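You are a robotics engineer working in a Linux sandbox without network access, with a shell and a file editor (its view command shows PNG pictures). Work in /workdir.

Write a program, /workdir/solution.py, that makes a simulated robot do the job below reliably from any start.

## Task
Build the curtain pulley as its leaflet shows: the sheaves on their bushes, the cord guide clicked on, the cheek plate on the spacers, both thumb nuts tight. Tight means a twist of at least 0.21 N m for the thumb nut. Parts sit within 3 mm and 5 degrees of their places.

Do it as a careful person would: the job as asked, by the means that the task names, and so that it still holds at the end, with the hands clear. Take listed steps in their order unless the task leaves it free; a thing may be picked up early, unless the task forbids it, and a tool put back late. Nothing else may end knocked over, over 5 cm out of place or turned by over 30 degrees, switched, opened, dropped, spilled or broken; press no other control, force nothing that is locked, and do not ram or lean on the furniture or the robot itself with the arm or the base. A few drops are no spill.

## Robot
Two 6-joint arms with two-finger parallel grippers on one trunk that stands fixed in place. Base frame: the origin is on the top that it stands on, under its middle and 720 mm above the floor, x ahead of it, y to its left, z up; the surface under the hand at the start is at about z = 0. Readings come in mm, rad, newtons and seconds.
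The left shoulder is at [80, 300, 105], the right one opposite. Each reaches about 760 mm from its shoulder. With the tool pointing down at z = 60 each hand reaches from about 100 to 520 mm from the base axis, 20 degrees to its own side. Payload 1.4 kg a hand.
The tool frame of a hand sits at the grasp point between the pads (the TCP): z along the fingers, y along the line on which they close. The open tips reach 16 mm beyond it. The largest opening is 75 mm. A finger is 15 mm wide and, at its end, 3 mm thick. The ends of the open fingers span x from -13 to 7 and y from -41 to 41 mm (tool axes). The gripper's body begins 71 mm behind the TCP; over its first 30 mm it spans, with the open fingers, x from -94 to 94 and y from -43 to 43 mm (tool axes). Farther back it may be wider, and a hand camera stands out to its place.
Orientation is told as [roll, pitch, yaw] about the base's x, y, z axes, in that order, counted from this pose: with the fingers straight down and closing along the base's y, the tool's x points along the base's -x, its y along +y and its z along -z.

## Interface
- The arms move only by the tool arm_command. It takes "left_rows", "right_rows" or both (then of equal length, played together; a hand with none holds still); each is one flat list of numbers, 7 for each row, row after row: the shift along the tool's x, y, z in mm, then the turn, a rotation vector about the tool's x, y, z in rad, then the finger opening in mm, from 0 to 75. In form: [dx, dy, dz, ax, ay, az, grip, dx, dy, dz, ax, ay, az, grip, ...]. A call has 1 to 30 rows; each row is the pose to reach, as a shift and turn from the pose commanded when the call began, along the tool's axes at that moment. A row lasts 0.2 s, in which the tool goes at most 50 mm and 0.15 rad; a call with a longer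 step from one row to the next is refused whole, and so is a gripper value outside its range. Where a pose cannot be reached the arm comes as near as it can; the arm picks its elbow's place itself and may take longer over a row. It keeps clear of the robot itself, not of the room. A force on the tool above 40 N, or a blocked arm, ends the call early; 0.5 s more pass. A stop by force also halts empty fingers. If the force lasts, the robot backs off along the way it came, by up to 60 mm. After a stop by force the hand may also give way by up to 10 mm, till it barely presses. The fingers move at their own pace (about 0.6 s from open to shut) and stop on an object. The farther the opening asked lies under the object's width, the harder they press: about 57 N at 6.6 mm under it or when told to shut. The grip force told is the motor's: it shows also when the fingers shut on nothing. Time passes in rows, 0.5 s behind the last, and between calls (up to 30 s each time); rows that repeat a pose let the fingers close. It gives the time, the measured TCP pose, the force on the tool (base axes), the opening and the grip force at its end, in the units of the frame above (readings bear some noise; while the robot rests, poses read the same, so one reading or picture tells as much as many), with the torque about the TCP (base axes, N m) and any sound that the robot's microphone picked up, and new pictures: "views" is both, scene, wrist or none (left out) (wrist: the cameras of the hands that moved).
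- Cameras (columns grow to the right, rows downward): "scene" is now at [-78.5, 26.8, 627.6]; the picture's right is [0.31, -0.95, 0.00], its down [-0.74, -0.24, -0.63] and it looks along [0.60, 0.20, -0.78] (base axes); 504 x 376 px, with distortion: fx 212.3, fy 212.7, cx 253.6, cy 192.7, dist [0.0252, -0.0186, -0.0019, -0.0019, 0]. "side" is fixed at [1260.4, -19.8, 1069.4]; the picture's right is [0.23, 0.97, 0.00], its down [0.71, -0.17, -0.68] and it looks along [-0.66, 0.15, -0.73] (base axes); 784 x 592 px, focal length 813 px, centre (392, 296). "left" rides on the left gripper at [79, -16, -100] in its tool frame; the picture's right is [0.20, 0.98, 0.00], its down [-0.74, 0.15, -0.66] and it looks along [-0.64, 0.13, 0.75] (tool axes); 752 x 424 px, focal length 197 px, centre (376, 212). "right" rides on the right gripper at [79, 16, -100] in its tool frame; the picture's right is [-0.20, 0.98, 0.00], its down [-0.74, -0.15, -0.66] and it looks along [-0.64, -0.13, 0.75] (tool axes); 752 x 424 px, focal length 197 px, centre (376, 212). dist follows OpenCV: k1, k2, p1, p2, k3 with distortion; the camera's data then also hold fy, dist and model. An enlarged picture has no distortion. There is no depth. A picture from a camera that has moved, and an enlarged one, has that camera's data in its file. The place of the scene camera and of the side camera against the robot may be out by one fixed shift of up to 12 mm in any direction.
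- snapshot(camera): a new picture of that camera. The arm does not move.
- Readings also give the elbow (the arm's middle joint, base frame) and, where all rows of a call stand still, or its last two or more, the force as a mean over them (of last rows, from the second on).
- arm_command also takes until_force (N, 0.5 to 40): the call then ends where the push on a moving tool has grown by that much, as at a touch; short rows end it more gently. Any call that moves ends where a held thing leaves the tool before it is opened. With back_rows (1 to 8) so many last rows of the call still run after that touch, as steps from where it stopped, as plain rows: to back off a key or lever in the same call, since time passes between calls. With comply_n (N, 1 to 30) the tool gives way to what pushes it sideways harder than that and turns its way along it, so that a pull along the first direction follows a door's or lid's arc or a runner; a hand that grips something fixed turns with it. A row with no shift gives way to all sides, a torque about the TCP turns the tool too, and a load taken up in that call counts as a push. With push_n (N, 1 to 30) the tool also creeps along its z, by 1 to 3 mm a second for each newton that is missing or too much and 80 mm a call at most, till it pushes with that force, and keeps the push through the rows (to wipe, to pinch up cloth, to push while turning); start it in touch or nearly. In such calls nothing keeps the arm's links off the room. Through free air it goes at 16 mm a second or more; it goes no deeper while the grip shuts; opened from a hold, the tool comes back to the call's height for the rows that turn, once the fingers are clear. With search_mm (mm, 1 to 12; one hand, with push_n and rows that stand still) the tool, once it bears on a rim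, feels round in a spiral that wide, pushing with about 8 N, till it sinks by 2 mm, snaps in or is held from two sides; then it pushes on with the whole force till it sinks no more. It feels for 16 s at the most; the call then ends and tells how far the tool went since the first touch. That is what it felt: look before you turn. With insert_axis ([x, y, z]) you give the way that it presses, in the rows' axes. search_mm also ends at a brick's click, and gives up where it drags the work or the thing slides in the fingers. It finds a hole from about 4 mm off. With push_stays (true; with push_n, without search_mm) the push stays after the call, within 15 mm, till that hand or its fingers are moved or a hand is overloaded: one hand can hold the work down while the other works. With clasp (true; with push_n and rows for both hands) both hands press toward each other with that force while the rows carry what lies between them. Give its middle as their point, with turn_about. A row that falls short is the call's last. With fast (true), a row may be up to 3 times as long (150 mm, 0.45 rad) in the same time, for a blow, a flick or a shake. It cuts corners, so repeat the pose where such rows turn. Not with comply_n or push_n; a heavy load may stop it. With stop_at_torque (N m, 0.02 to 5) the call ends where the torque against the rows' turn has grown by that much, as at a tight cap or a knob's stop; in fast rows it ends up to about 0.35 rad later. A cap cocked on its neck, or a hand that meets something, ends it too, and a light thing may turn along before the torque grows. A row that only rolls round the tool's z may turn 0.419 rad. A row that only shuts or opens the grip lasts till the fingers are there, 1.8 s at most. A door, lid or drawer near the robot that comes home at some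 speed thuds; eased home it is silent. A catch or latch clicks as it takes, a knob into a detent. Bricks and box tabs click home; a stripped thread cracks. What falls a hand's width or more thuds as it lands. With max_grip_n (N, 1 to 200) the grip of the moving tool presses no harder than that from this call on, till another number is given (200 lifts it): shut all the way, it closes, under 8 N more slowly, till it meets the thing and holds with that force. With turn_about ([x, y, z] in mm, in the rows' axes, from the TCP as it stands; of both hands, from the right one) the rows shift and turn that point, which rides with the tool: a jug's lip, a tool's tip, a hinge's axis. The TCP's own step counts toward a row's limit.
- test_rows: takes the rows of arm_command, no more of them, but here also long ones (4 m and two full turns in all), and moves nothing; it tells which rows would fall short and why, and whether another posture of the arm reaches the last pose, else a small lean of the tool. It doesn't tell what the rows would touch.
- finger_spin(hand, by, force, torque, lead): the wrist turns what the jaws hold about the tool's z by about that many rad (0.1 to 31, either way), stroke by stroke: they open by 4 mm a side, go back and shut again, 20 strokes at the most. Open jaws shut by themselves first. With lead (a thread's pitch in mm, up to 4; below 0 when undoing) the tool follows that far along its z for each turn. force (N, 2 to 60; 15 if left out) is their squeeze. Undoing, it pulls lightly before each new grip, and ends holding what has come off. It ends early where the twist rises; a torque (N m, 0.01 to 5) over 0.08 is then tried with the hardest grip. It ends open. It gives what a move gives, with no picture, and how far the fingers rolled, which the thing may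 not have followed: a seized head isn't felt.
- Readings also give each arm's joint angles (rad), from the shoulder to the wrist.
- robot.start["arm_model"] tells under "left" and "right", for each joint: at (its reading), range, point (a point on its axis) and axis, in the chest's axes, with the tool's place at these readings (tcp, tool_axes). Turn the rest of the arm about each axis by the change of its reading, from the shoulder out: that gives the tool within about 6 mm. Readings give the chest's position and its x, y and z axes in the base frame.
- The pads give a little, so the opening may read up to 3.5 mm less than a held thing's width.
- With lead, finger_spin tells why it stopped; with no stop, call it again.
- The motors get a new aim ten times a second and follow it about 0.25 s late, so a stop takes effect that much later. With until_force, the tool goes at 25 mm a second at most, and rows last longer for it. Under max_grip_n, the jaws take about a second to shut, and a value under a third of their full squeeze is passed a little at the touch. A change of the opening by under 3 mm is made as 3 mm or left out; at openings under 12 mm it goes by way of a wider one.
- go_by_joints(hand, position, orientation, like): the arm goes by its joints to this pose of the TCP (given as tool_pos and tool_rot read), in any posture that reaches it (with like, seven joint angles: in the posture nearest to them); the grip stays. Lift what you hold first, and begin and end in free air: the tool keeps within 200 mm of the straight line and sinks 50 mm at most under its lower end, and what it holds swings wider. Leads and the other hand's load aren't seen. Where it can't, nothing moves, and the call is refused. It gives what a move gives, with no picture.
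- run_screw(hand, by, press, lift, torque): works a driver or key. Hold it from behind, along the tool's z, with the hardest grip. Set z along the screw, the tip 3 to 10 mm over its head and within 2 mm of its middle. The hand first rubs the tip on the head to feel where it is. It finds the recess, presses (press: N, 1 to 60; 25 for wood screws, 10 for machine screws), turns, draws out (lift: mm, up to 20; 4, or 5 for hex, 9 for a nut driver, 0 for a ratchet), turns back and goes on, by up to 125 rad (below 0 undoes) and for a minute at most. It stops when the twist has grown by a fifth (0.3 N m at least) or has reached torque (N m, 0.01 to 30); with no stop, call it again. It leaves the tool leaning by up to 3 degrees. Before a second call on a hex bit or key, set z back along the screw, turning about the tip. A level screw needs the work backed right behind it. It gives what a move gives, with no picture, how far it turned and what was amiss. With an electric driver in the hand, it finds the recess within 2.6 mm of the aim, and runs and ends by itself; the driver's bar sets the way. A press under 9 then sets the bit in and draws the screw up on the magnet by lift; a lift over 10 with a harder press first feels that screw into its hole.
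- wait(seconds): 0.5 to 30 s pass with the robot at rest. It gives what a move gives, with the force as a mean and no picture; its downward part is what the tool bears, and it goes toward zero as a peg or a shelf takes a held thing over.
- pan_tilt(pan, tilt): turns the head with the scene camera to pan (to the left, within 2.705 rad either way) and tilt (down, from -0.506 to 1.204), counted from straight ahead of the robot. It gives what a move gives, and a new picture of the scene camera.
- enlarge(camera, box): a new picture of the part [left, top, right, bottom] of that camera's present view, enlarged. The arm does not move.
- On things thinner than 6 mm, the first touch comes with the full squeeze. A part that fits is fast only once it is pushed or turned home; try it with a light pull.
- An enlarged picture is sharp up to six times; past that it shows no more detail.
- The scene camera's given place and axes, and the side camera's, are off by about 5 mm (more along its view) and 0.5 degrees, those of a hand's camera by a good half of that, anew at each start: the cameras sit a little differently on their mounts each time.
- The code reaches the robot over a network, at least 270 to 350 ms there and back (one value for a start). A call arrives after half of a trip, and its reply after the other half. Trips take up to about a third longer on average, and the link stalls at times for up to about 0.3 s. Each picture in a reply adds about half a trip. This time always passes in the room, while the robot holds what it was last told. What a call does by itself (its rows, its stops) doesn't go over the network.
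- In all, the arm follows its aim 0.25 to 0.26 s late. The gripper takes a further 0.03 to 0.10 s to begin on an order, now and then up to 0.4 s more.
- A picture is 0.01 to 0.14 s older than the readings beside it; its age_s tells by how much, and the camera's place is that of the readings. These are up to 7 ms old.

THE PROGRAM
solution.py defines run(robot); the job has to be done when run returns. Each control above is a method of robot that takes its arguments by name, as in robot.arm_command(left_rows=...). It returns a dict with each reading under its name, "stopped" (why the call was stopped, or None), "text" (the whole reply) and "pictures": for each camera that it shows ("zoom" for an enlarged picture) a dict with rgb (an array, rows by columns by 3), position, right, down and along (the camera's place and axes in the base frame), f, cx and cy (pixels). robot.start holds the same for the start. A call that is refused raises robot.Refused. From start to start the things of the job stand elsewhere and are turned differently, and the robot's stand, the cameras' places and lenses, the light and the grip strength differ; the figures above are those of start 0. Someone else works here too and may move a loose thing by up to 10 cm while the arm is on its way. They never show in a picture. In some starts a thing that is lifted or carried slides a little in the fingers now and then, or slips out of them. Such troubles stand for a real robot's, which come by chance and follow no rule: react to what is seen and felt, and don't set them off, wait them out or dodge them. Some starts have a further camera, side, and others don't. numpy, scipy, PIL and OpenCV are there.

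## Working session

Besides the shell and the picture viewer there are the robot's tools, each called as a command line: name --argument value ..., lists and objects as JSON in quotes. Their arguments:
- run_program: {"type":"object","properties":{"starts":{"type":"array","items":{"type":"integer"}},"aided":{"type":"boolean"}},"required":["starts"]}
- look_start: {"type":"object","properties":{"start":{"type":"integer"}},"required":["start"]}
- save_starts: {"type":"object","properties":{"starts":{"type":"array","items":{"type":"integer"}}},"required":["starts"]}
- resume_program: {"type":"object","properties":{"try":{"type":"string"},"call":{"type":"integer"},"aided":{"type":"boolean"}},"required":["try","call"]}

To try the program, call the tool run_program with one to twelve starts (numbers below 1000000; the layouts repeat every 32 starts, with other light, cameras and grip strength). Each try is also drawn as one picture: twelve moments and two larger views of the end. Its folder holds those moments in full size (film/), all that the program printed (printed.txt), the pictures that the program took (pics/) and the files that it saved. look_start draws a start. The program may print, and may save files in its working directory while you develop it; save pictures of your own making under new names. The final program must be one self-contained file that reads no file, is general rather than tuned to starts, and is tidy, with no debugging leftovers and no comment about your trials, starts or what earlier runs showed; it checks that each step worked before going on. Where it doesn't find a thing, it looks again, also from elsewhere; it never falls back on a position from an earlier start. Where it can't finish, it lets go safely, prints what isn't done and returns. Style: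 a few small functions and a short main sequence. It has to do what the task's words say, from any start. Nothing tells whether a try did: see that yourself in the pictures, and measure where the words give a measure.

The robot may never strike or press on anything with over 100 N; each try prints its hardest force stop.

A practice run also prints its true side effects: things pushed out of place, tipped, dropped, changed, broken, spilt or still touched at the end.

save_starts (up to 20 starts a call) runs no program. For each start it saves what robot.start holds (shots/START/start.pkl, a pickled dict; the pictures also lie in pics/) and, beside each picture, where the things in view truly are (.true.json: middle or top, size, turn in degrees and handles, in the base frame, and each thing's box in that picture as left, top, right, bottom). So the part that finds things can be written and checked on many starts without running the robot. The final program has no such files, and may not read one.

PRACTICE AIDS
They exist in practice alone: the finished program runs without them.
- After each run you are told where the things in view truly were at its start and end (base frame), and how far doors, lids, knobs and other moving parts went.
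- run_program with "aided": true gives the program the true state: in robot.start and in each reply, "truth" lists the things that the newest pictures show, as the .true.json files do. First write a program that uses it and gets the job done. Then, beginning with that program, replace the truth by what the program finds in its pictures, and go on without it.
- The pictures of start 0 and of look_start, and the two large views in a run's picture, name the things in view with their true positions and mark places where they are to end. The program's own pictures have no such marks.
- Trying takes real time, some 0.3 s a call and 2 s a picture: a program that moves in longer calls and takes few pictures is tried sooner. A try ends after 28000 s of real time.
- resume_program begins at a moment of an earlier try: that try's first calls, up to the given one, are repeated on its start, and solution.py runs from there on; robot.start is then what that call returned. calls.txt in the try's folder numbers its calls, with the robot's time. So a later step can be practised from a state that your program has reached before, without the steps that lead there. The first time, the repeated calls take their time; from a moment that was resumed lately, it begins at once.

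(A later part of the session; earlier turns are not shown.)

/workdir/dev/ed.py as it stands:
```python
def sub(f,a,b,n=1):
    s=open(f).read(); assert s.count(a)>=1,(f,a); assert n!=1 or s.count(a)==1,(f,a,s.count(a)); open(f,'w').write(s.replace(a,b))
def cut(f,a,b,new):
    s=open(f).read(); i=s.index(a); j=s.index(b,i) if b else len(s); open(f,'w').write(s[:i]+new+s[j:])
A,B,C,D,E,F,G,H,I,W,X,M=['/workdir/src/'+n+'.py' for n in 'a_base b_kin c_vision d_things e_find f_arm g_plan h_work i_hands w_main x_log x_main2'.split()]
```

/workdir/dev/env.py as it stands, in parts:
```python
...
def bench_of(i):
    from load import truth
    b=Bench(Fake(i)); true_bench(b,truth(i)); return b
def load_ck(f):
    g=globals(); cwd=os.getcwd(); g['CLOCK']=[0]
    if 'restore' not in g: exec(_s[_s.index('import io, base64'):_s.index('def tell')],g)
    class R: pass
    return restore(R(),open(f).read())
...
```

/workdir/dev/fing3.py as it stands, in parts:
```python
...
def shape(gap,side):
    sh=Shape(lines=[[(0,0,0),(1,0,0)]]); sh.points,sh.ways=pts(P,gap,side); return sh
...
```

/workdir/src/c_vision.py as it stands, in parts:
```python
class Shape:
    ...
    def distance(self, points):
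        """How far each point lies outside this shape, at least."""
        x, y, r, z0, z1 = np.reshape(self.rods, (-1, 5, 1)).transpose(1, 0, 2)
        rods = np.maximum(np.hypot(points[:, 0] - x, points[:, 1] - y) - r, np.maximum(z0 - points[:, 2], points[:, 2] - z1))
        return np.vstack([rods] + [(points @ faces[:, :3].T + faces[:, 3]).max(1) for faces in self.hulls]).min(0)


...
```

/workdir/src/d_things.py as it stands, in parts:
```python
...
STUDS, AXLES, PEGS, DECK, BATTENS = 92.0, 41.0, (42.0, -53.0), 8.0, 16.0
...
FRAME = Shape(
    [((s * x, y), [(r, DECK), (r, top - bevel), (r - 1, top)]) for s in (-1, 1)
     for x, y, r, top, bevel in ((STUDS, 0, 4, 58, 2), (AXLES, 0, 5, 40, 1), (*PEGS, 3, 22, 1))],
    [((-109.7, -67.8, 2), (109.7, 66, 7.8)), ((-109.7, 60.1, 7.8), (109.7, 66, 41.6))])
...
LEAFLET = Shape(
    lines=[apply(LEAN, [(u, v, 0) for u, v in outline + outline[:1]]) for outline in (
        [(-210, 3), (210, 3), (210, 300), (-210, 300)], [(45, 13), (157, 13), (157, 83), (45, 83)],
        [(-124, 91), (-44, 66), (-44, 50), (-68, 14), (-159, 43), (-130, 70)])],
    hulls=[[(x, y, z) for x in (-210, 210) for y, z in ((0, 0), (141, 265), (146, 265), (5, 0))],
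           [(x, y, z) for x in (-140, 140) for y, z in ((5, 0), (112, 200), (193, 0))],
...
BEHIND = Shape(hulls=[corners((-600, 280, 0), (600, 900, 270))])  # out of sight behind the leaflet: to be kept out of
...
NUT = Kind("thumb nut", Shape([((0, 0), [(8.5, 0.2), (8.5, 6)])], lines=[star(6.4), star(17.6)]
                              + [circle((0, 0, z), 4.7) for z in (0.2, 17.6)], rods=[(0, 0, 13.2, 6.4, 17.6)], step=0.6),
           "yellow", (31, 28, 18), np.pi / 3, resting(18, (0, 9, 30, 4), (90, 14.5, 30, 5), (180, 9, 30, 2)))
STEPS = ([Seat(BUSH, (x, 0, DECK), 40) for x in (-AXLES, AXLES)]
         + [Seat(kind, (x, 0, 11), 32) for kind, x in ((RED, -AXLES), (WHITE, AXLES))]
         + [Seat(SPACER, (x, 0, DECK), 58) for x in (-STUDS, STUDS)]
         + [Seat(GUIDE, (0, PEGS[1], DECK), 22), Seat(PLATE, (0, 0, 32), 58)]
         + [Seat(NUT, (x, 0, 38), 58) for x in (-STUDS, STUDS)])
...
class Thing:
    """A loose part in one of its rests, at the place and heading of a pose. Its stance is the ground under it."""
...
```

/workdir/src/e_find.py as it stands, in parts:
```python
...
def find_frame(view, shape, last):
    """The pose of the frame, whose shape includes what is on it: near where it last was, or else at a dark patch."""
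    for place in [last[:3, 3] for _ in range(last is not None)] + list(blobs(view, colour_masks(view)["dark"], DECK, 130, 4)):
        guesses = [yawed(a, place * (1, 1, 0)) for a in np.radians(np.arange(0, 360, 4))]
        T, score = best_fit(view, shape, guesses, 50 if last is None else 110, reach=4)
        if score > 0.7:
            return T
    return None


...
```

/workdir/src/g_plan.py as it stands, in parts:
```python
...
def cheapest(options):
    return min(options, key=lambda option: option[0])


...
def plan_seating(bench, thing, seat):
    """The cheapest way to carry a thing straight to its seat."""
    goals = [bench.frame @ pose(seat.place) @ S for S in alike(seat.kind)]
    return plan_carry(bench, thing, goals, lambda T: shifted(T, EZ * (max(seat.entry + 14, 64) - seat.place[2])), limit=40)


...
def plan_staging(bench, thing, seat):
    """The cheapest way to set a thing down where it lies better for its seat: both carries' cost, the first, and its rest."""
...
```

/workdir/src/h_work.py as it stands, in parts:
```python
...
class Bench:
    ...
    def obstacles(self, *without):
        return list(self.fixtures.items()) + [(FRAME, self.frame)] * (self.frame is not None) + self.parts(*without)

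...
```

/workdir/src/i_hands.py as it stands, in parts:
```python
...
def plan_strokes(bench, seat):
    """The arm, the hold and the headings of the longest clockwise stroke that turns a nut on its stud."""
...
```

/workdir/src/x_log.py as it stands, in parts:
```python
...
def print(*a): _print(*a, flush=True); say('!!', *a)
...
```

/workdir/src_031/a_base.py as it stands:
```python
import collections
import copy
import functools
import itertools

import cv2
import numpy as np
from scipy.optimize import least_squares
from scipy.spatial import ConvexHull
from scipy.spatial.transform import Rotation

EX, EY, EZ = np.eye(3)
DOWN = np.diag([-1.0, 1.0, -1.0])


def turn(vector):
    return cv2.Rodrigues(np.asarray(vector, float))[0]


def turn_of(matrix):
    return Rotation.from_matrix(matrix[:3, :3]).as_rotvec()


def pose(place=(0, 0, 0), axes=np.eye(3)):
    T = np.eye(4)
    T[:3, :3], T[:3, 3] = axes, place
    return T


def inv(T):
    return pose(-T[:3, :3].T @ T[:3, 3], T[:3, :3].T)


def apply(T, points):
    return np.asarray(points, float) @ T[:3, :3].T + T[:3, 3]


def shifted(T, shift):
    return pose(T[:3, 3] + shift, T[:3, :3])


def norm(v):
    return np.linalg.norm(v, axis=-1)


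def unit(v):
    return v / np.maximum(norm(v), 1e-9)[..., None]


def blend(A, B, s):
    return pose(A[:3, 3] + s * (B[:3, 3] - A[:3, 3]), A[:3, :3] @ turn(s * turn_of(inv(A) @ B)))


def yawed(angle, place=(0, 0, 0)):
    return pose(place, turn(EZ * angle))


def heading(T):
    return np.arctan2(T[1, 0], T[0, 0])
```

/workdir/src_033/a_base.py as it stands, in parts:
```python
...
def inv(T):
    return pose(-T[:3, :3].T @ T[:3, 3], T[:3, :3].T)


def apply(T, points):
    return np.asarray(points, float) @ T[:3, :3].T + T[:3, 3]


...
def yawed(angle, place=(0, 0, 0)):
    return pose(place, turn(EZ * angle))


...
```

```bash
cd /workdir/dev && python3 - <<'EOF'
from ed import *
sub(E,'        if score > 0.7:\n            return T','        if score > 0.55:\n            return T')
EOF
cat > t_plan.py <<'EOF'
from env import *
import time
def ready(i):
    b=bench_of(i)
    if b.frame is None: b=load_ck(sorted(glob.glob('/workdir/runs/033_start58/ck_*'))[0]); b.seated=[]
    b.fixtures[BEHIND]=b.fixtures[LEAFLET]
    for a in b.arms: a.doubt=0
    return b
def chain(b,seat,only=None):
    out=''
    for k in range(4):
        things=[t for t in b.loose if t.kind is seat.kind and (only is None or t is only)]
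        if not things: return 'none'
        direct=cheapest(plan_seating(b,t,seat) for t in things)
        if direct.cost>9:
            st=cheapest(plan_staging(b,t,seat) for t in things)
            if st[0]+2<direct.cost:
                new=Thing(seat.kind,st[2],st[1].end@st[1].hold); only=only and new
                out+='<%s%.0f>'%(st[1].arm.name[0],st[1].cost); b.loose=[new if t is st[1].thing else t for t in b.loose]; continue
        out+='%s%.0f'%(direct.arm.name[0] if direct.arm else 'XXX',direct.cost); break
    b.loose.remove(direct.thing or things[0]); return out
if __name__=='__main__':
  for i in map(int,sys.argv[1:]):
    b=ready(i); t0=time.time(); out=[]
    for seat in STEPS:
        out.append(chain(b,seat))
        if seat.kind is NUT:
            a,h,an=plan_strokes(b,seat); out.append('[%s%d/%.0f]'%(a.name[0],len(an),np.degrees(np.arccos(-h[2,2]))))
        b.seated.append(seat)
    print(i,' '.join(out),'t%.0f'%(time.time()-t0),flush=True)
EOF
(python3 t_plan.py $(seq 0 15) > /tmp/a.txt 2>&1 & python3 t_plan.py $(seq 16 31) > /tmp/b.txt 2>&1; wait); cat /tmp/a.txt /tmp/b.txt
```

```text
0 l1 l2 l8 l5 l2 l3 <r1>l1 l13 l4 [l25/0] l3 [l25/0] t5
1 r1 r1 r4 l5 l2 r1 <r1>r1 l1 l4 [l25/0] r4 [r25/0] t4
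2 l1 l1 l4 l4 l1 l2 <l3>l1 l5 l4 [l25/0] l4 [r25/0] t4
3 r3 l7 r5 l5 r5 <r31>r2 <r1>r3 <r19>r2 r7 [r13/35] r4 [r25/0] t8
4 r1 r1 r4 r4 l2 l3 <r3>r1 l2 l4 [l25/0] r4 [r25/0] t4
5 r1 r3 r4 r5 l2 l3 <r3>r1 l3 l4 [l25/0] r3 [r25/0] t4
6 l1 l1 l4 l4 l1 l2 <l1>l1 l5 l3 [l25/0] l3 [l25/0] t5
7 r1 r1 r4 l5 l2 l3 <r1>r1 l2 l4 [l25/0] r3 [r25/0] t4
8 r1 l3 l4 l5 l2 r3 <r1>r1 l2 l4 [l25/0] r3 [r25/0] t4
9 l1 l1 l4 l4 l2 XXXinf <l1>l1 <l7>l1 l4 [l25/0] l4 [l25/0] t8
10 l1 r2 r5 r4 l1 l2 <l3>l0 l1 l3 [l25/0] r4 [r25/0] t4
11 r1 r1 r4 r4 l1 l2 <r3>r1 l1 l3 [l25/0] r3 [r25/0] t5
12 l1 r3 l4 l4 l2 l2 <r1>l1 l7 l4 [l25/0] l3 [l25/0] t4
13 l1 l1 l4 l4 l1 l1 <r3>l1 l2 l3 [l25/0] l3 [l25/0] t5
14 r1 r1 r4 l7 l2 r3 <r2>r1 l5 l4 [r25/0] r4 [r25/0] t4
15 l1 l1 <r2>l4 l4 l1 l1 <l2>l1 l1 l3 [l25/0] l4 [l25/0] t5
16 l1 r1 l4 l4 l1 l2 <r4>l1 l4 l4 [l25/0] r4 [r25/0] t4
17 l1 l1 l4 l4 l1 l1 <l1>l1 l3 l3 [l25/0] l4 [l25/0] t5
18 r1 r1 r4 l5 r2 l5 <r1>r1 l1 r4 [r25/0] r7 [r25/0] t4
19 r1 r1 r4 l5 l2 r2 <r1>r1 l1 l4 [l25/0] r5 [r25/0] t4
20 l1 r1 r4 r5 l2 l3 <r1>r1 l1 l4 [l25/0] r3 [r25/0] t4
21 l1 l1 l4 l4 l1 l1 <r2>l1 l2 l3 [l25/0] r5 [r25/0] t6
22 l1 l1 l5 l4 l2 <l10>l1 <l1>l1 l7 l4 [l25/0] l3 [l25/0] t6
23 r1 r1 r4 r4 r2 r2 <r1>r1 l5 l4 [r25/0] r3 [r25/0] t4
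24 r1 r1 r4 r4 l2 l3 <r3>r0 l2 l4 [l25/0] r3 [r25/0] t4
25 r1 r1 r4 r4 r2 r3 <r1>r1 r4 l4 [r25/0] r3 [r25/0] t3
26 l1 none l4 l4 l1 l2 <l1>l1 l5 l4 [l25/0] l5 [l25/0] t5
27 l1 r1 r4 l5 l2 r3 <r1>r0 l1 l4 [l25/0] r3 [r25/0] t4
28 l1 l1 l7 l4 l2 l3 <r2>l1 l5 l4 [l25/0] l3 [l25/0] t4
29 l1 r3 l4 l4 l2 l2 <l1>l1 l3 l3 [l25/0] l3 [r25/0] t5
30 l1 r3 r4 l5 l2 l3 <r2>r1 l1 l4 [l25/0] r3 [r25/0] t4
31 l1 l1 l9 l4 l1 l1 <r2>l1 l3 l4 [l25/0] l14 [r25/0] t8
```

```bash
cd /workdir/dev && cat > t_fall.py <<'EOF'
from t_plan import *
rng=np.random.default_rng(int(sys.argv[1])); res={}
for n in range(int(sys.argv[2])):
    i=int(rng.integers(32)); k,r=[(0,1),(1,1),(0,2),(4,1),(8,1),(8,2),(1,0),(0,1)][n%8]; b=ready(i); seat=STEPS[k]; kind=seat.kind
    for s in STEPS[:k]:
        b.seated.append(s); L=[t for t in b.loose if t.kind is s.kind]
        if L: b.loose.remove(L[0])
    b.loose=[t for t in b.loose if t.kind is not kind]
    while True:
        P=np.r_[b.frame[:2,3]+rng.normal(0,130,2),0]; deck=FRAME.distance(apply(inv(b.frame),[(*P[:2],5)]))[0]<-.1
        th=Thing(kind,kind.rests[r],yawed(rng.uniform(0,6.3),P)@kind.rests[r].T,DECK*deck); pts=apply(th.T,kind.shape.points)
        if all(sh.distance(apply(inv(T),pts)).min()>-.3 for sh,T in b.obstacles()) and apply(inv(b.fixtures[LEAFLET]),P)[1]<0: break
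    b.loose.append(th); t0=time.time(); o=chain(b,seat,th)
    print('%d %s%d %s%s L%.0f: %s t%.0f'%(i,kind.name.split()[-1][:3],r,apply(inv(b.frame),P)[:2].round().astype(int),'D'*int(deck),-apply(inv(b.fixtures[LEAFLET]),P)[1],o,time.time()-t0),end=' | ',flush=True)
EOF
(timeout 550 python3 t_fall.py 1 32 > /tmp/a.txt 2>&1 & timeout 550 python3 t_fall.py 2 32 > /tmp/b.txt 2>&1; wait); cat /tmp/a.txt /tmp/b.txt
```

```text
15 bus1 [-43 107] L68: XXXinf t0 | 16 bus1 [-124   42] L166: XXXinf t0 | 8 bus2 [-78 -63]D L273: <l2><r9>r1 t4 | 13 spa1 [99 45]D L124: XXXinf t0 | 0 nut1 [ -94 -144] L340: XXXinf t1 | 24 nut2 [ 246 -352] L535: <l8><r5>l4 t6 | 29 bus0 [137 -68] L274: r1 t0 | 8 bus1 [-86  84] L127: XXXinf t0 | 27 bus1 [-14  22]D L164: XXXinf t1 | 14 bus1 [  9 -89] L262: <r25>r1 t1 | 18 bus2 [-5 12]D L147: <r2>XXXinf t3 | 16 spa1 [-136  -27] L235: XXXinf t1 | 27 nut1 [65 95] L86: XXXinf t0 | 6 nut2 [  14 -183] L347: <l4><r5>l3 t4 | 9 bus0 [ 24 -34]D L230: l2 t0 | 15 bus1 [ 144 -128] L292: <l10>l1 t2 | 15 bus1 [-99  31]D L147: XXXinf t1 | 6 bus1 [-136  -89] L269: XXXinf t1 | 25 bus2 [-33  98] L89: <r3><r9>r1 t5 | 13 spa1 [168 104] L66: XXXinf t1 | 2 nut1 [  29 -191] L394: <l4>l3 t2 | 21 nut2 [-124  -37] L247: <l9><r5>l3 t11 | 16 bus0 [ 10 -16]D L228: l2 t0 | 0 bus1 [29 90] L97: XXXinf t0 | 10 bus1 [ 197 -114] L276: <l10>l1 t2 | 20 bus1 [ 90 -14]D L224: XXXinf t0 | 29 bus2 [  23 -109] L311: <l1><r8>l1 t4 | 24 spa1 [ -80 -321] L486: XXXinf t0 | 4 nut1 [ -77 -163] L356: <l5>l4 t2 | 3 nut2 [66 45]D L150: <l19><l5>r7 t18 | 28 bus0 [-9 42]D L154: l8 t0 | 24 bus1 [124 -42] L218: XXXinf t0 | 26 bus1 [ 86 -10]D L207: XXXinf t2 | 8 bus1 [-37 101] L107: XXXinf t0 | 9 bus2 [59  2]D L195: <l2><r7>l1 t4 | 17 spa1 [ 44 -67]D L252: <l18>l1 t2 | 10 nut1 [-102 -131] L315: <l5>l3 t2 | 11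 nut2 [ 225 -213] L390: <r4><l5>l3 t7 | 30 bus0 [-140   17] L184: r3 t0 | 6 bus1 [-45  -7]D L178: <l13>l1 t1 | 25 bus1 [  55 -147] L335: <r7>r1 t2 | 18 bus1 [-126  -73] L227: <r27>r1 t1 | 1 bus2 [-147 -243] L427: <l1><r10>l1 t4 | 6 spa1 [ 116 -145] L298: <r5>l1 t1 | 14 nut1 [-309  130] L96: XXXinf t1 | 12 nut2 [97 45]D L137: <l10><l5>l4 t16 | 15 bus0 [ 14 -23]D L195: l1 t0 | 5 bus1 [-10 156] L57: XXXinf t0 | 26 bus1 [  24 -112] L312: <l10>l1 t1 | 24 bus1 [ 115 -163] L339: XXXinf t1 | 31 bus2 [-72  92] L70: <l4><l7>l1 t7 | 17 spa1 [ 97 -56]D L243: XXXinf t2 | 27 nut1 [ 88 -91] L270: <l27>l4 t2 | 4 nut2 [  34 -204] L396: <r4><l5>l4 t8 | 14 bus0 [124 126] L32: r1 t0 | 30 bus1 [-218 -126] L330: <l9>l1 t2 | 3 bus1 [97  6]D L192: <l13>r3 t3 | 8 bus1 [-104   94] L117: <r17>r1 t1 | 18 bus2 [175 -69] L238: <r1>XXXinf t2 | 25 spa1 [-172   90] L94: XXXinf t0 | 15 nut1 [-270  -58] L244: XXXinf t1 | 17 nut2 [ 40 132] L53: <l4><r5>l3 t6 | 13 bus0 [ 22 144] L24: l2 t0 | 8 bus1 [-143  -38] L251: <r11>l1 t2 | 
```

```bash
cd /workdir && wc -l src/*.py && cat src/a_base.py src/b_kin.py
```

```text
    65 src/a_base.py
    36 src/b_kin.py
   228 src/c_vision.py
    93 src/d_things.py
   162 src/e_find.py
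   136 src/f_arm.py
   176 src/g_plan.py
   202 src/h_work.py
   343 src/i_hands.py
    65 src/w_main.py
    28 src/x_collect.py
    36 src/x_collect2.py
    21 src/x_collect3.py
    44 src/x_devarm.py
    22 src/x_jit.py
   132 src/x_log.py
    21 src/x_main1.py
    27 src/x_main2.py
    21 src/x_stiff.py
    21 src/x_survey.py
    38 src/x_t1.py
    26 src/x_t2.py
    28 src/x_t3.py
    23 src/x_t4.py
  1994 total
import collections
import contextlib
import copy
import functools
import itertools

import cv2
import numpy as np
from scipy.optimize import least_squares
from scipy.spatial import ConvexHull
from scipy.spatial.transform import Rotation

EX, EY, EZ = np.eye(3)
DOWN = np.diag([-1.0, 1.0, -1.0])
RANDOM = np.random.default_rng(0)


def turn(vector):
    return cv2.Rodrigues(np.asarray(vector, float))[0]


def turn_of(matrix):
    return Rotation.from_matrix(matrix[:3, :3]).as_rotvec()


def pose(place=(0, 0, 0), axes=np.eye(3)):
    T = np.eye(4)
    T[:3, :3], T[:3, 3] = axes, place
    return T


def inv(T):
    return pose(-T[:3, :3].T @ T[:3, 3], T[:3, :3].T)


def apply(T, points):
    return np.asarray(points, float) @ T[:3, :3].T + T[:3, 3]


def shifted(T, shift):
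    return pose(T[:3, 3] + shift, T[:3, :3])


def norm(v):
    return np.linalg.norm(v, axis=-1)


def unit(v):
    return v / np.maximum(norm(v), 1e-9)[..., None]


def blend(A, B, s):
    return pose(A[:3, 3] + s * (B[:3, 3] - A[:3, 3]), A[:3, :3] @ turn(s * turn_of(inv(A) @ B)))


def yawed(angle, place=(0, 0, 0)):
    return pose(place, turn(EZ * angle))


def heading(T):
    return np.arctan2(T[1, 0], T[0, 0])


def levelled(T, z=0):
    return yawed(heading(T), (*T[:2, 3], z))


SHOULDER, UPPER, FORE, FORE_BEND, WRIST, HAND, CRANK = (20.0, 105.0), 264.0, 252.2, 0.240, 73.9, 166.4, 44.2
LIMITS = np.array([[-2.5, 2.5], [-1.53, 2.05], [0.3, 3.05], [-1.53, 1.53], [-1.53, 1.53], [-2.05, 2.05]])
AXES, STIFFNESS = (EZ, EY, EY, EY, EX, EZ), np.array([80, 80, 80, 20, 20, 20]) * 1000.0


def links(side, q):
    """Poses of the six links and, last, of the tool, for joint angles in this program's own convention."""
    steps = [((60, 300 * side, 0), EZ * q[0]), ((SHOULDER[0], 0, SHOULDER[1]), EY * q[1]),
             ((0, 0, UPPER), EY * (q[2] - FORE_BEND)), ((0, 0, FORE), EY * (q[3] + FORE_BEND)),
             ((0, 0, WRIST), EX * q[4]), ((0, 0, 0), EZ * q[5]), ((CRANK, 0, HAND), (0, 0, 0))]
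    chain = [np.eye(4)]
    for place, vector in steps:
        chain.append(chain[-1] @ pose(place, turn(vector)))
    return chain[1:]


def joints(side, T):
    """Joint angles that put the tool at T; beyond the arm's length, those of the stretched arm."""
    w = apply(T, (-CRANK, 0, -HAND)) - (60, 300 * side, 0)
    yaw = np.arctan2(w[1], w[0])
    R = turn(-EZ * yaw) @ T[:3, :3]
    pitch, lean = np.arctan2(R[0, 2], R[2, 2]) % (2 * np.pi), -np.arcsin(np.clip(R[1, 2], -1, 1))
    roll = np.arctan2(R[1, 0], R[1, 1])
    x, z = np.hypot(w[0], w[1]) - SHOULDER[0] - WRIST * np.sin(pitch), w[2] - SHOULDER[1] - WRIST * np.cos(pitch)
    cosine = (x * x + z * z - UPPER ** 2 - FORE ** 2) / (2 * UPPER * FORE)
    bend = np.arccos(np.clip(cosine, -1, 1))
    shoulder = np.arctan2(x, z) - np.arctan2(FORE * np.sin(bend), UPPER + FORE * np.cos(bend))
    return np.array([yaw, shoulder, bend + FORE_BEND, pitch - shoulder - bend - FORE_BEND, lean, roll])


def give(side, q, force):
    """How far the soft joints have to be told beyond q for the tool to push with a force."""
    *chain, tool = links(side, q)
    return np.array([L[:3, :3] @ axis @ np.cross(tool[:3, 3] - L[:3, 3], force) for L, axis in zip(chain, AXES)]) / STIFFNESS
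```

```bash
cd /workdir && cat src/d_things.py src/g_plan.py
```

```text
def star(z):
    angle = np.linspace(0, 2 * np.pi, 73)
    radius = 13.87 + 1.71 * np.cos(6 * angle)
    return np.c_[radius * np.cos(angle), radius * np.sin(angle), np.full(73, z)]


def resting(height, *ways, about=EY):
    """The ways in which a part may rest, each given by its tilt in degrees, its middle's height, its width and tips."""
    return [Rest(pose((0, 0, z), turn(about * np.radians(tilt))) @ pose((0, 0, -height / 2)), width, tips)
            for tilt, z, width, tips in ways]


# width: what the fingers meet; tips: how far over the ground the fingertips hold it.
Rest = collections.namedtuple("Rest", "T width tips")
# period: the turn about its z after which a part looks the same, 0 if round; rests: the upright one first.
Kind = collections.namedtuple("Kind", "name shape colour size period rests")
# place: where the part's underside ends up on the frame; entry: the height at which it meets its pins.
Seat = collections.namedtuple("Seat", "kind place entry")

STUDS, AXLES, PEGS, DECK, BATTENS = 92.0, 41.0, (42.0, -53.0), 8.0, 16.0
THREAD, PITCH, TIGHT = 8.5, 1.25, 0.4  # mm of thread under a nut that is dropped on, mm a turn, and N m to turn it to
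FRAME = Shape(
    [((s * x, y), [(r, DECK), (r, top - bevel), (r - 1, top)]) for s in (-1, 1)
     for x, y, r, top, bevel in ((STUDS, 0, 4, 58, 2), (AXLES, 0, 5, 40, 1), (*PEGS, 3, 22, 1))],
    [((-109.7, -67.8, 2), (109.7, 66, 7.8)), ((-109.7, 60.1, 7.8), (109.7, 66, 41.6))])
LEAN = pose(axes=turn(EX * np.radians(62)))
LEAFLET = Shape(
    lines=[apply(LEAN, [(u, v, 0) for u, v in outline + outline[:1]]) for outline in (
        [(-210, 3), (210, 3), (210, 300), (-210, 300)], [(45, 13), (157, 13), (157, 83), (45, 83)],
        [(-124, 91), (-44, 66), (-44, 50), (-68, 14), (-159, 43), (-130, 70)])],
    hulls=[[(x, y, z) for x in (-210, 210) for y, z in ((0, 0), (141, 265), (146, 265), (5, 0))],
           [(x, y, z) for x in (-140, 140) for y, z in ((5, 0), (112, 200), (193, 0))],
           corners((-210, 5, 0), (210, 193, 3))], step=3)
BEHIND = Shape(hulls=[corners((-600, 280, 0), (600, 900, 270))])  # out of sight behind the leaflet: to be kept out of
REST = Shape(boxes=[((x, -27.5, 0), (x + 17.5, 27.5, BATTENS)) for x in (-77.5, 60)])
MAST = Shape(rods=[(0, 0, 45, 0, 110), (0, 0, 22, 110, 250)])
SHEAVE = Shape([((0, 0), [(28.5, 0.55), (28.5, 3.45)]), ((0, 0), [(28.5, 14.5), (28.5, 17.4), (27.9, 18)])],
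               lines=[circle((0, 0, 18), 10.35)], rods=[(0, 0, 22, 1, 17)], step=0.8)
BUSH = Kind("bush", Shape([((0, 0), [(13, 0.5), (13, 2.5), (12.5, 3)]), ((0, 0), [(9, 3), (9, 23.4), (8.4, 24)])],
                          lines=[circle((0, 0, z), r) for r, z in ((5.5, 0.5), (5.5, 23.4), (6.1, 24))], step=0.6),
            "bronze", (26, 18, 24), 0, resting(24, (0, 12, 18, 8), (101, 11, 18, 3), (180, 12, 26, 12)))
RED = Kind("red sheave", SHEAVE, "red", (57, 57, 18), 0, resting(18, (0, 9, 57, 0.5)))
WHITE = RED._replace(name="white sheave", colour="pale")
SPACER = Kind("spacer", Shape([((0, 0), [(8.45, 0), (9, 0.6), (9, 23.4), (8.45, 24)])],
                              lines=[circle((0, 0, z), 5.05) for z in (0, 24)], step=0.6),
              "grey", (18, 18, 24), 0, resting(24, (0, 12, 18, 7), (90, 9, 18, 3)))
GUIDE = Kind("cord guide", Shape(
    boxes=[((-52, -8.9, 0.1), (52, 8.9, 21.9))],
    lines=[circle((x, y, 11), 4.1, EX, EZ) for x in (-13, 13) for y in (-8.9, 8.9)]
    + [circle((x, 0, z), 3.6) for x in (-PEGS[0], PEGS[0]) for z in (0.1, 21.9)], step=0.8),
    "blue", (104, 18, 22), np.pi, resting(22, (0, 11, 18, 10), (90, 9, 22, 9), about=EX))
PLATE = Kind("cheek plate", Shape(
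    boxes=[((-110, -18.9, 0), (110, 18.9, 6))],
    lines=[circle((s * x, 0, z), r) for s in (-1, 1) for x, r in ((AXLES, 6), (STUDS, 4.95)) for z in (0, 6)]),
    "pale", (220, 38, 6), np.pi, resting(6, (0, 3, 38, -4)))
NUT = Kind("thumb nut", Shape([((0, 0), [(8.5, 0.2), (8.5, 6)])], lines=[star(6.4), star(17.6)]
                              + [circle((0, 0, z), 4.7) for z in (0.2, 17.6)], rods=[(0, 0, 13.2, 6.4, 17.6)], step=0.6),
           "yellow", (31, 28, 18), np.pi / 3, resting(18, (0, 9, 30, 4), (90, 14.5, 30, 5), (180, 9, 30, 2)))
STEPS = ([Seat(BUSH, (x, 0, DECK), 40) for x in (-AXLES, AXLES)]
         + [Seat(kind, (x, 0, 11), 32) for kind, x in ((RED, -AXLES), (WHITE, AXLES))]
         + [Seat(SPACER, (x, 0, DECK), 58) for x in (-STUDS, STUDS)]
         + [Seat(GUIDE, (0, PEGS[1], DECK), 22), Seat(PLATE, (0, 0, 32), 58)]
         + [Seat(NUT, (x, 0, 38), 58) for x in (-STUDS, STUDS)])


class Failure(Exception):
    """A step did not work out."""


class Thing:
    """A loose part in one of its rests, at the place and heading of a pose. Its stance is the ground under it."""

    def __init__(self, kind, rest, T, ground=0):
        self.kind, self.rest, self.upright = kind, rest, abs(rest.T[2, 2]) > 0.99
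        angle = np.subtract(*(np.arctan2(U[1, 0 if self.upright else 2], U[0, 0 if self.upright else 2]) for U in (T, rest.T)))
        self.stance = yawed(angle, (*middle_of(kind, T)[:2], ground))
        self.T = self.stance @ rest.T
        self.middle = middle_of(kind, self.T)


def middle_of(kind, T):
    return apply(T, EZ * kind.size[2] / 2)


def is_bar(kind):
    return kind.period == np.pi


def spun(kind, T):
    """The looks that a round part with lobes may have at a pose."""
    return [T @ yawed(a) for a in np.linspace(0, kind.period, 8, endpoint=False)] if kind is NUT else [T]


TILTS = (0, 10, -10, 20, -20, 28, -28, 35, -35, 42, -42, 48, -48, 53)
HOVER = 35.0
# hold: the part's pose in the hand; start and end: the tool's poses.
Carry = collections.namedtuple("Carry", "cost thing arm hold start end")
NO_CARRY = Carry(np.inf, None, None, None, None, None)


def cheapest(options):
    return min(options, key=lambda option: option[0])


def backed(T, height):
    """The tool's pose drawn up by a height, and back as well where it is tilted."""
    return shifted(T, height * (EZ - T[:3, 2] * (1, 1, 0)))


def alike(kind):
    """The turns about its z that make no difference to holding or fitting a part."""
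    return [yawed(a) for a in np.arange(0, 2 * np.pi - 0.01, np.pi if is_bar(kind) else np.pi / 12)]


def in_range(q, margin=0.03):
    return np.all((q > LIMITS[:, 0] + margin) & (q < LIMITS[:, 1] - margin))


def clearance(arm, q, obstacles, gap, load=None):
    """How far the arm at q, and the load (a kind of part and its pose in the hand), stay from the top and the obstacles."""
    balls, chain = body_balls(arm.side, round(gap)), arm.chain(q)
    frames = chain[balls[:, 0].astype(int)]
    points, radii = np.einsum("nij,nj->ni", frames[:, :3, :3], balls[:, 1:4]) + frames[:, :3, 3], balls[:, 4]
    tips, outer = (radii < 4), balls[:, 0] > 2
    room = min(40, (points[:, 2] - radii + 10 * tips).min(),
               (norm(points - apply(chain[0], (0, 0, 70))) - radii - 75)[outer].min())
    if load:
        carried = apply(chain[-1] @ load[1], load[0].shape.points[::len(load[0].shape.points) // 40])
        points, radii = np.vstack([points, carried]), np.r_[radii, np.zeros(len(carried))]
        room = min(room, carried[:, 2].min())
    for shape, T in obstacles:
        local = apply(inv(T), points)
        if (norm(local) - radii).min() < shape.radius + room + arm.doubt:
            room = min(room, (shape.distance(local) - radii).min() - arm.doubt)
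    return room


def route(arm, goal, obstacles):
    """Joint angles that lead round the obstacles to a goal, with more room the farther the hand is from both ends."""
    start = arm.angles()
    ends = [(q, clearance(arm, q, obstacles, arm.gap, arm.load) - 1) for q in (start, goal)]

    def between(a, b, step):
        return np.linspace(a, b, int(np.abs(b - a).max() / step) + 2)[1:]

    def free(a, b):
        return all(in_range(q, -0.03) and clearance(arm, q, obstacles, arm.gap, arm.load)
                   >= min(25, *(room + 50 * np.abs(q - end).max() for end, room in ends))
                   for q in RANDOM.permutation(between(a, b, 0.035)))

    def raised(q, by):
        return q - np.array([0, 0.4, 0.7, -0.3, 0, 0]) * by

    trees = [[[q]] + [[q, raised(q, by)] for by in (0.15, 0.3, 0.6) if free(q, raised(q, by))] for q in (start, goal)]
    pairs = sorted(itertools.product(*trees), key=lambda pair: len(pair[0]) + len(pair[1]))
    for attempt in range(1500):
        for out, back in pairs:
            if free(out[-1], back[-1]):
                path = out + back[::-1]
                return [q for a, b in zip(path, path[1:]) for q in between(a, b, 0.09)]
        aim = np.clip(start + (goal - start) * RANDOM.random() + RANDOM.normal(0, 0.5, 6), *LIMITS.T)
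        grown, other = trees[attempt % 2], trees[1 - attempt % 2]
        near = min(grown, key=lambda branch: norm(branch[-1] - aim))
        new, pairs = near + [near[-1] + (aim - near[-1]) * min(1, 0.6 / norm(aim - near[-1]))], []
        if free(near[-1], new[-1]):
            grown.append(new)
            pairs = [(new, min(other, key=lambda branch: norm(branch[-1] - new[-1])))[::-1 if attempt % 2 else 1]]
    raise Failure("no free way for the arm")


def tool_axes(tilt, lean=0):
    """The tool closing along y, tilted about that line with its fingers toward x, and leaning out of it (degrees)."""
    return turn(-EY * np.radians(tilt)) @ turn(EX * np.radians(lean)) @ DOWN


def holds(thing, rough):
    """The ways to hold a thing, cheapest first: a cost and its pose in the hand. Rough ones are askew or off centre."""
    kind, rest = thing.kind, thing.rest
    upright, spare = thing.upright, max(kind.size[0] / 2 - 30, 0)
    tips = max(rest.tips, 0.5 - thing.stance[2, 3])
    leans = (0, 14, -14, 26, -26, 35, -35) if rough and upright else (0,)
    offsets = np.linspace(-spare, spare, 5) if rough and spare else (0,)
    options = []
    for tilt, lean, offset, half_turn in itertools.product(TILTS, leans, offsets, (0,) if upright else (0, np.pi)):
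        axes = turn(EZ * half_turn) @ tool_axes(tilt, lean)
        lowest = (np.array([(5.2, 0, 15.4), (-7.7, 0, 14.2)]) @ axes[2]).min() - abs(axes[2, 1]) * rest.width / 2
        stretch = max(abs(tilt) - 42, 0) * 0.4
        place = apply(rest.T, (offset, 0, kind.size[2] / 2)) - axes @ (-2, 0, 7 + stretch)
        place[2] = tips + stretch - lowest
        options.append(((tilt / 14) ** 2 + abs(lean) / 4 + abs(offset) / 12, inv(pose(place, axes)) @ rest.T))
    return sorted(options, key=lambda option: option[0])


def best_pose(arm, poses, obstacles, gap, above, load=None):
    """The cheapest of the tool poses that the arm can come down to from above(pose): its cost and the pose."""
    options = []
    for T in poses:
        q = arm.solve(T)
        if in_range(q) and in_range(high := arm.solve(above(T))):
            slack = min(np.min([q, high] - LIMITS[:, 0]), np.min(LIMITS[:, 1] - [q, high]))
            options.append((20 * max(0.2 - slack, 0) + abs(q[5]) * 0.5, T, q, high))
    best = (np.inf, None)
    for cost, T, q, high in sorted(options, key=lambda option: option[0]):
        if cost < best[0]:
            room = min(clearance(arm, q, obstacles, gap), clearance(arm, high, obstacles, gap, load))
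            if room > 0.5:
                best = cheapest([best, (cost + max(30 / (room + 1) - 30 / 11, 0), T)])
    return best


def plan_carry(bench, thing, goals, above, rough=False, limit=np.inf):
    """The cheapest way under a limit to carry a thing to one of some poses."""
    obstacles, width, best = bench.obstacles(thing), thing.rest.width, NO_CARRY._replace(cost=limit)
    alikes = [thing.stance @ S @ thing.rest.T for S in (alike(thing.kind) if thing.upright else [np.eye(4)])]
    for (cost, hold), arm in itertools.product(holds(thing, rough), bench.arms):
        if cost < best.cost:
            fetch, start = best_pose(arm, alikes @ inv(hold), obstacles, min(width + 18, OPEN), lambda T: backed(T, HOVER))
            if cost + fetch < best.cost:
                bring, end = best_pose(arm, goals @ inv(hold), obstacles, width + 8, above, (thing.kind, hold))
                best = cheapest([best, Carry(cost + fetch + bring, thing, arm, hold, start, end)])
    return best if best.arm else NO_CARRY


def plan_seating(bench, thing, seat):
    """The cheapest way to carry a thing straight to its seat."""
    goals = [bench.frame @ pose(seat.place) @ S for S in alike(seat.kind)]
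    return plan_carry(bench, thing, goals, lambda T: shifted(T, EZ * (max(seat.entry + 14, 64) - seat.place[2])), limit=40)


def free_spots(bench, thing, toward):
    """Places on the top with room for a thing and a hand, in easy reach of the arms nearest to it and to a goal."""
    grid = np.array([(x, y, 0) for x in range(140, 560, 20) for y in range(-460, 461, 20)], float)
    room = np.min([shape.distance(apply(inv(T), grid + EZ * z)) for z in (3, 7, 19)
                   for shape, T in bench.obstacles(thing)], 0) - thing.kind.size[0] / 2
    cost = np.maximum(70 - room, 0) / 10 + 100 * (room < 18) + norm(grid - thing.T[:3, 3]) / 400
    for place in (thing.T[:3, 3], toward):
        reach = norm(grid[:, :2] - (60, np.copysign(300, place[1])))
        cost += np.maximum(np.abs(reach - 330) - 60, 0) / 15
    spots = []
    for place in grid[np.argsort(cost)]:
        if len(spots) < 8 and all(norm(place - spot) > 65 for spot in spots):
            spots.append(place)
    return spots


def landings(kind, rest, spot, rolled):
    """The poses in which a part may be let go at a spot, to end in a rest. A part that is rolled over may be left leaning."""
    leans = [(EX * 0.52 if is_bar(kind) else EY * 0.35) * k for k in ((0, 1, -1) if rolled else (0,))]
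    turns = (0,) if rest is kind.rests[0] else (0, np.pi)
    leaning = [pose(axes=turn(lean)) @ rest.T @ yawed(a) for lean in leans for a in turns]
    grounded = [shifted(T, -EZ * apply(T, kind.shape.points)[:, 2].min()) for T in leaning]
    return [yawed(a, spot) @ T for T in grounded for a in np.arange(0, 2 * np.pi, np.pi / 12)]


def plan_staging(bench, thing, seat):
    """The cheapest way to set a thing down where it lies better for its seat: both carries' cost, the first, and its rest."""
    kind, best = thing.kind, (np.inf, NO_CARRY, None)
    for rest in kind.rests[:1] if thing.rest.T[2, 2] > -0.5 else kind.rests[1:2]:
        for spot in free_spots(bench, thing, apply(bench.frame, seat.place)):
            goals = landings(kind, rest, spot, rest is not thing.rest)
            first = plan_carry(bench, thing, goals, lambda T: backed(T, HOVER), True, min(best[0], 45))
            if first.arm:
                moved = Thing(kind, rest, first.end @ first.hold)
                then = copy.copy(bench)
                then.loose = [moved if other is thing else other for other in bench.loose]
                best = cheapest([best, (first.cost + min(plan_seating(then, moved, seat).cost, 50), first, rest)])
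    return best
```

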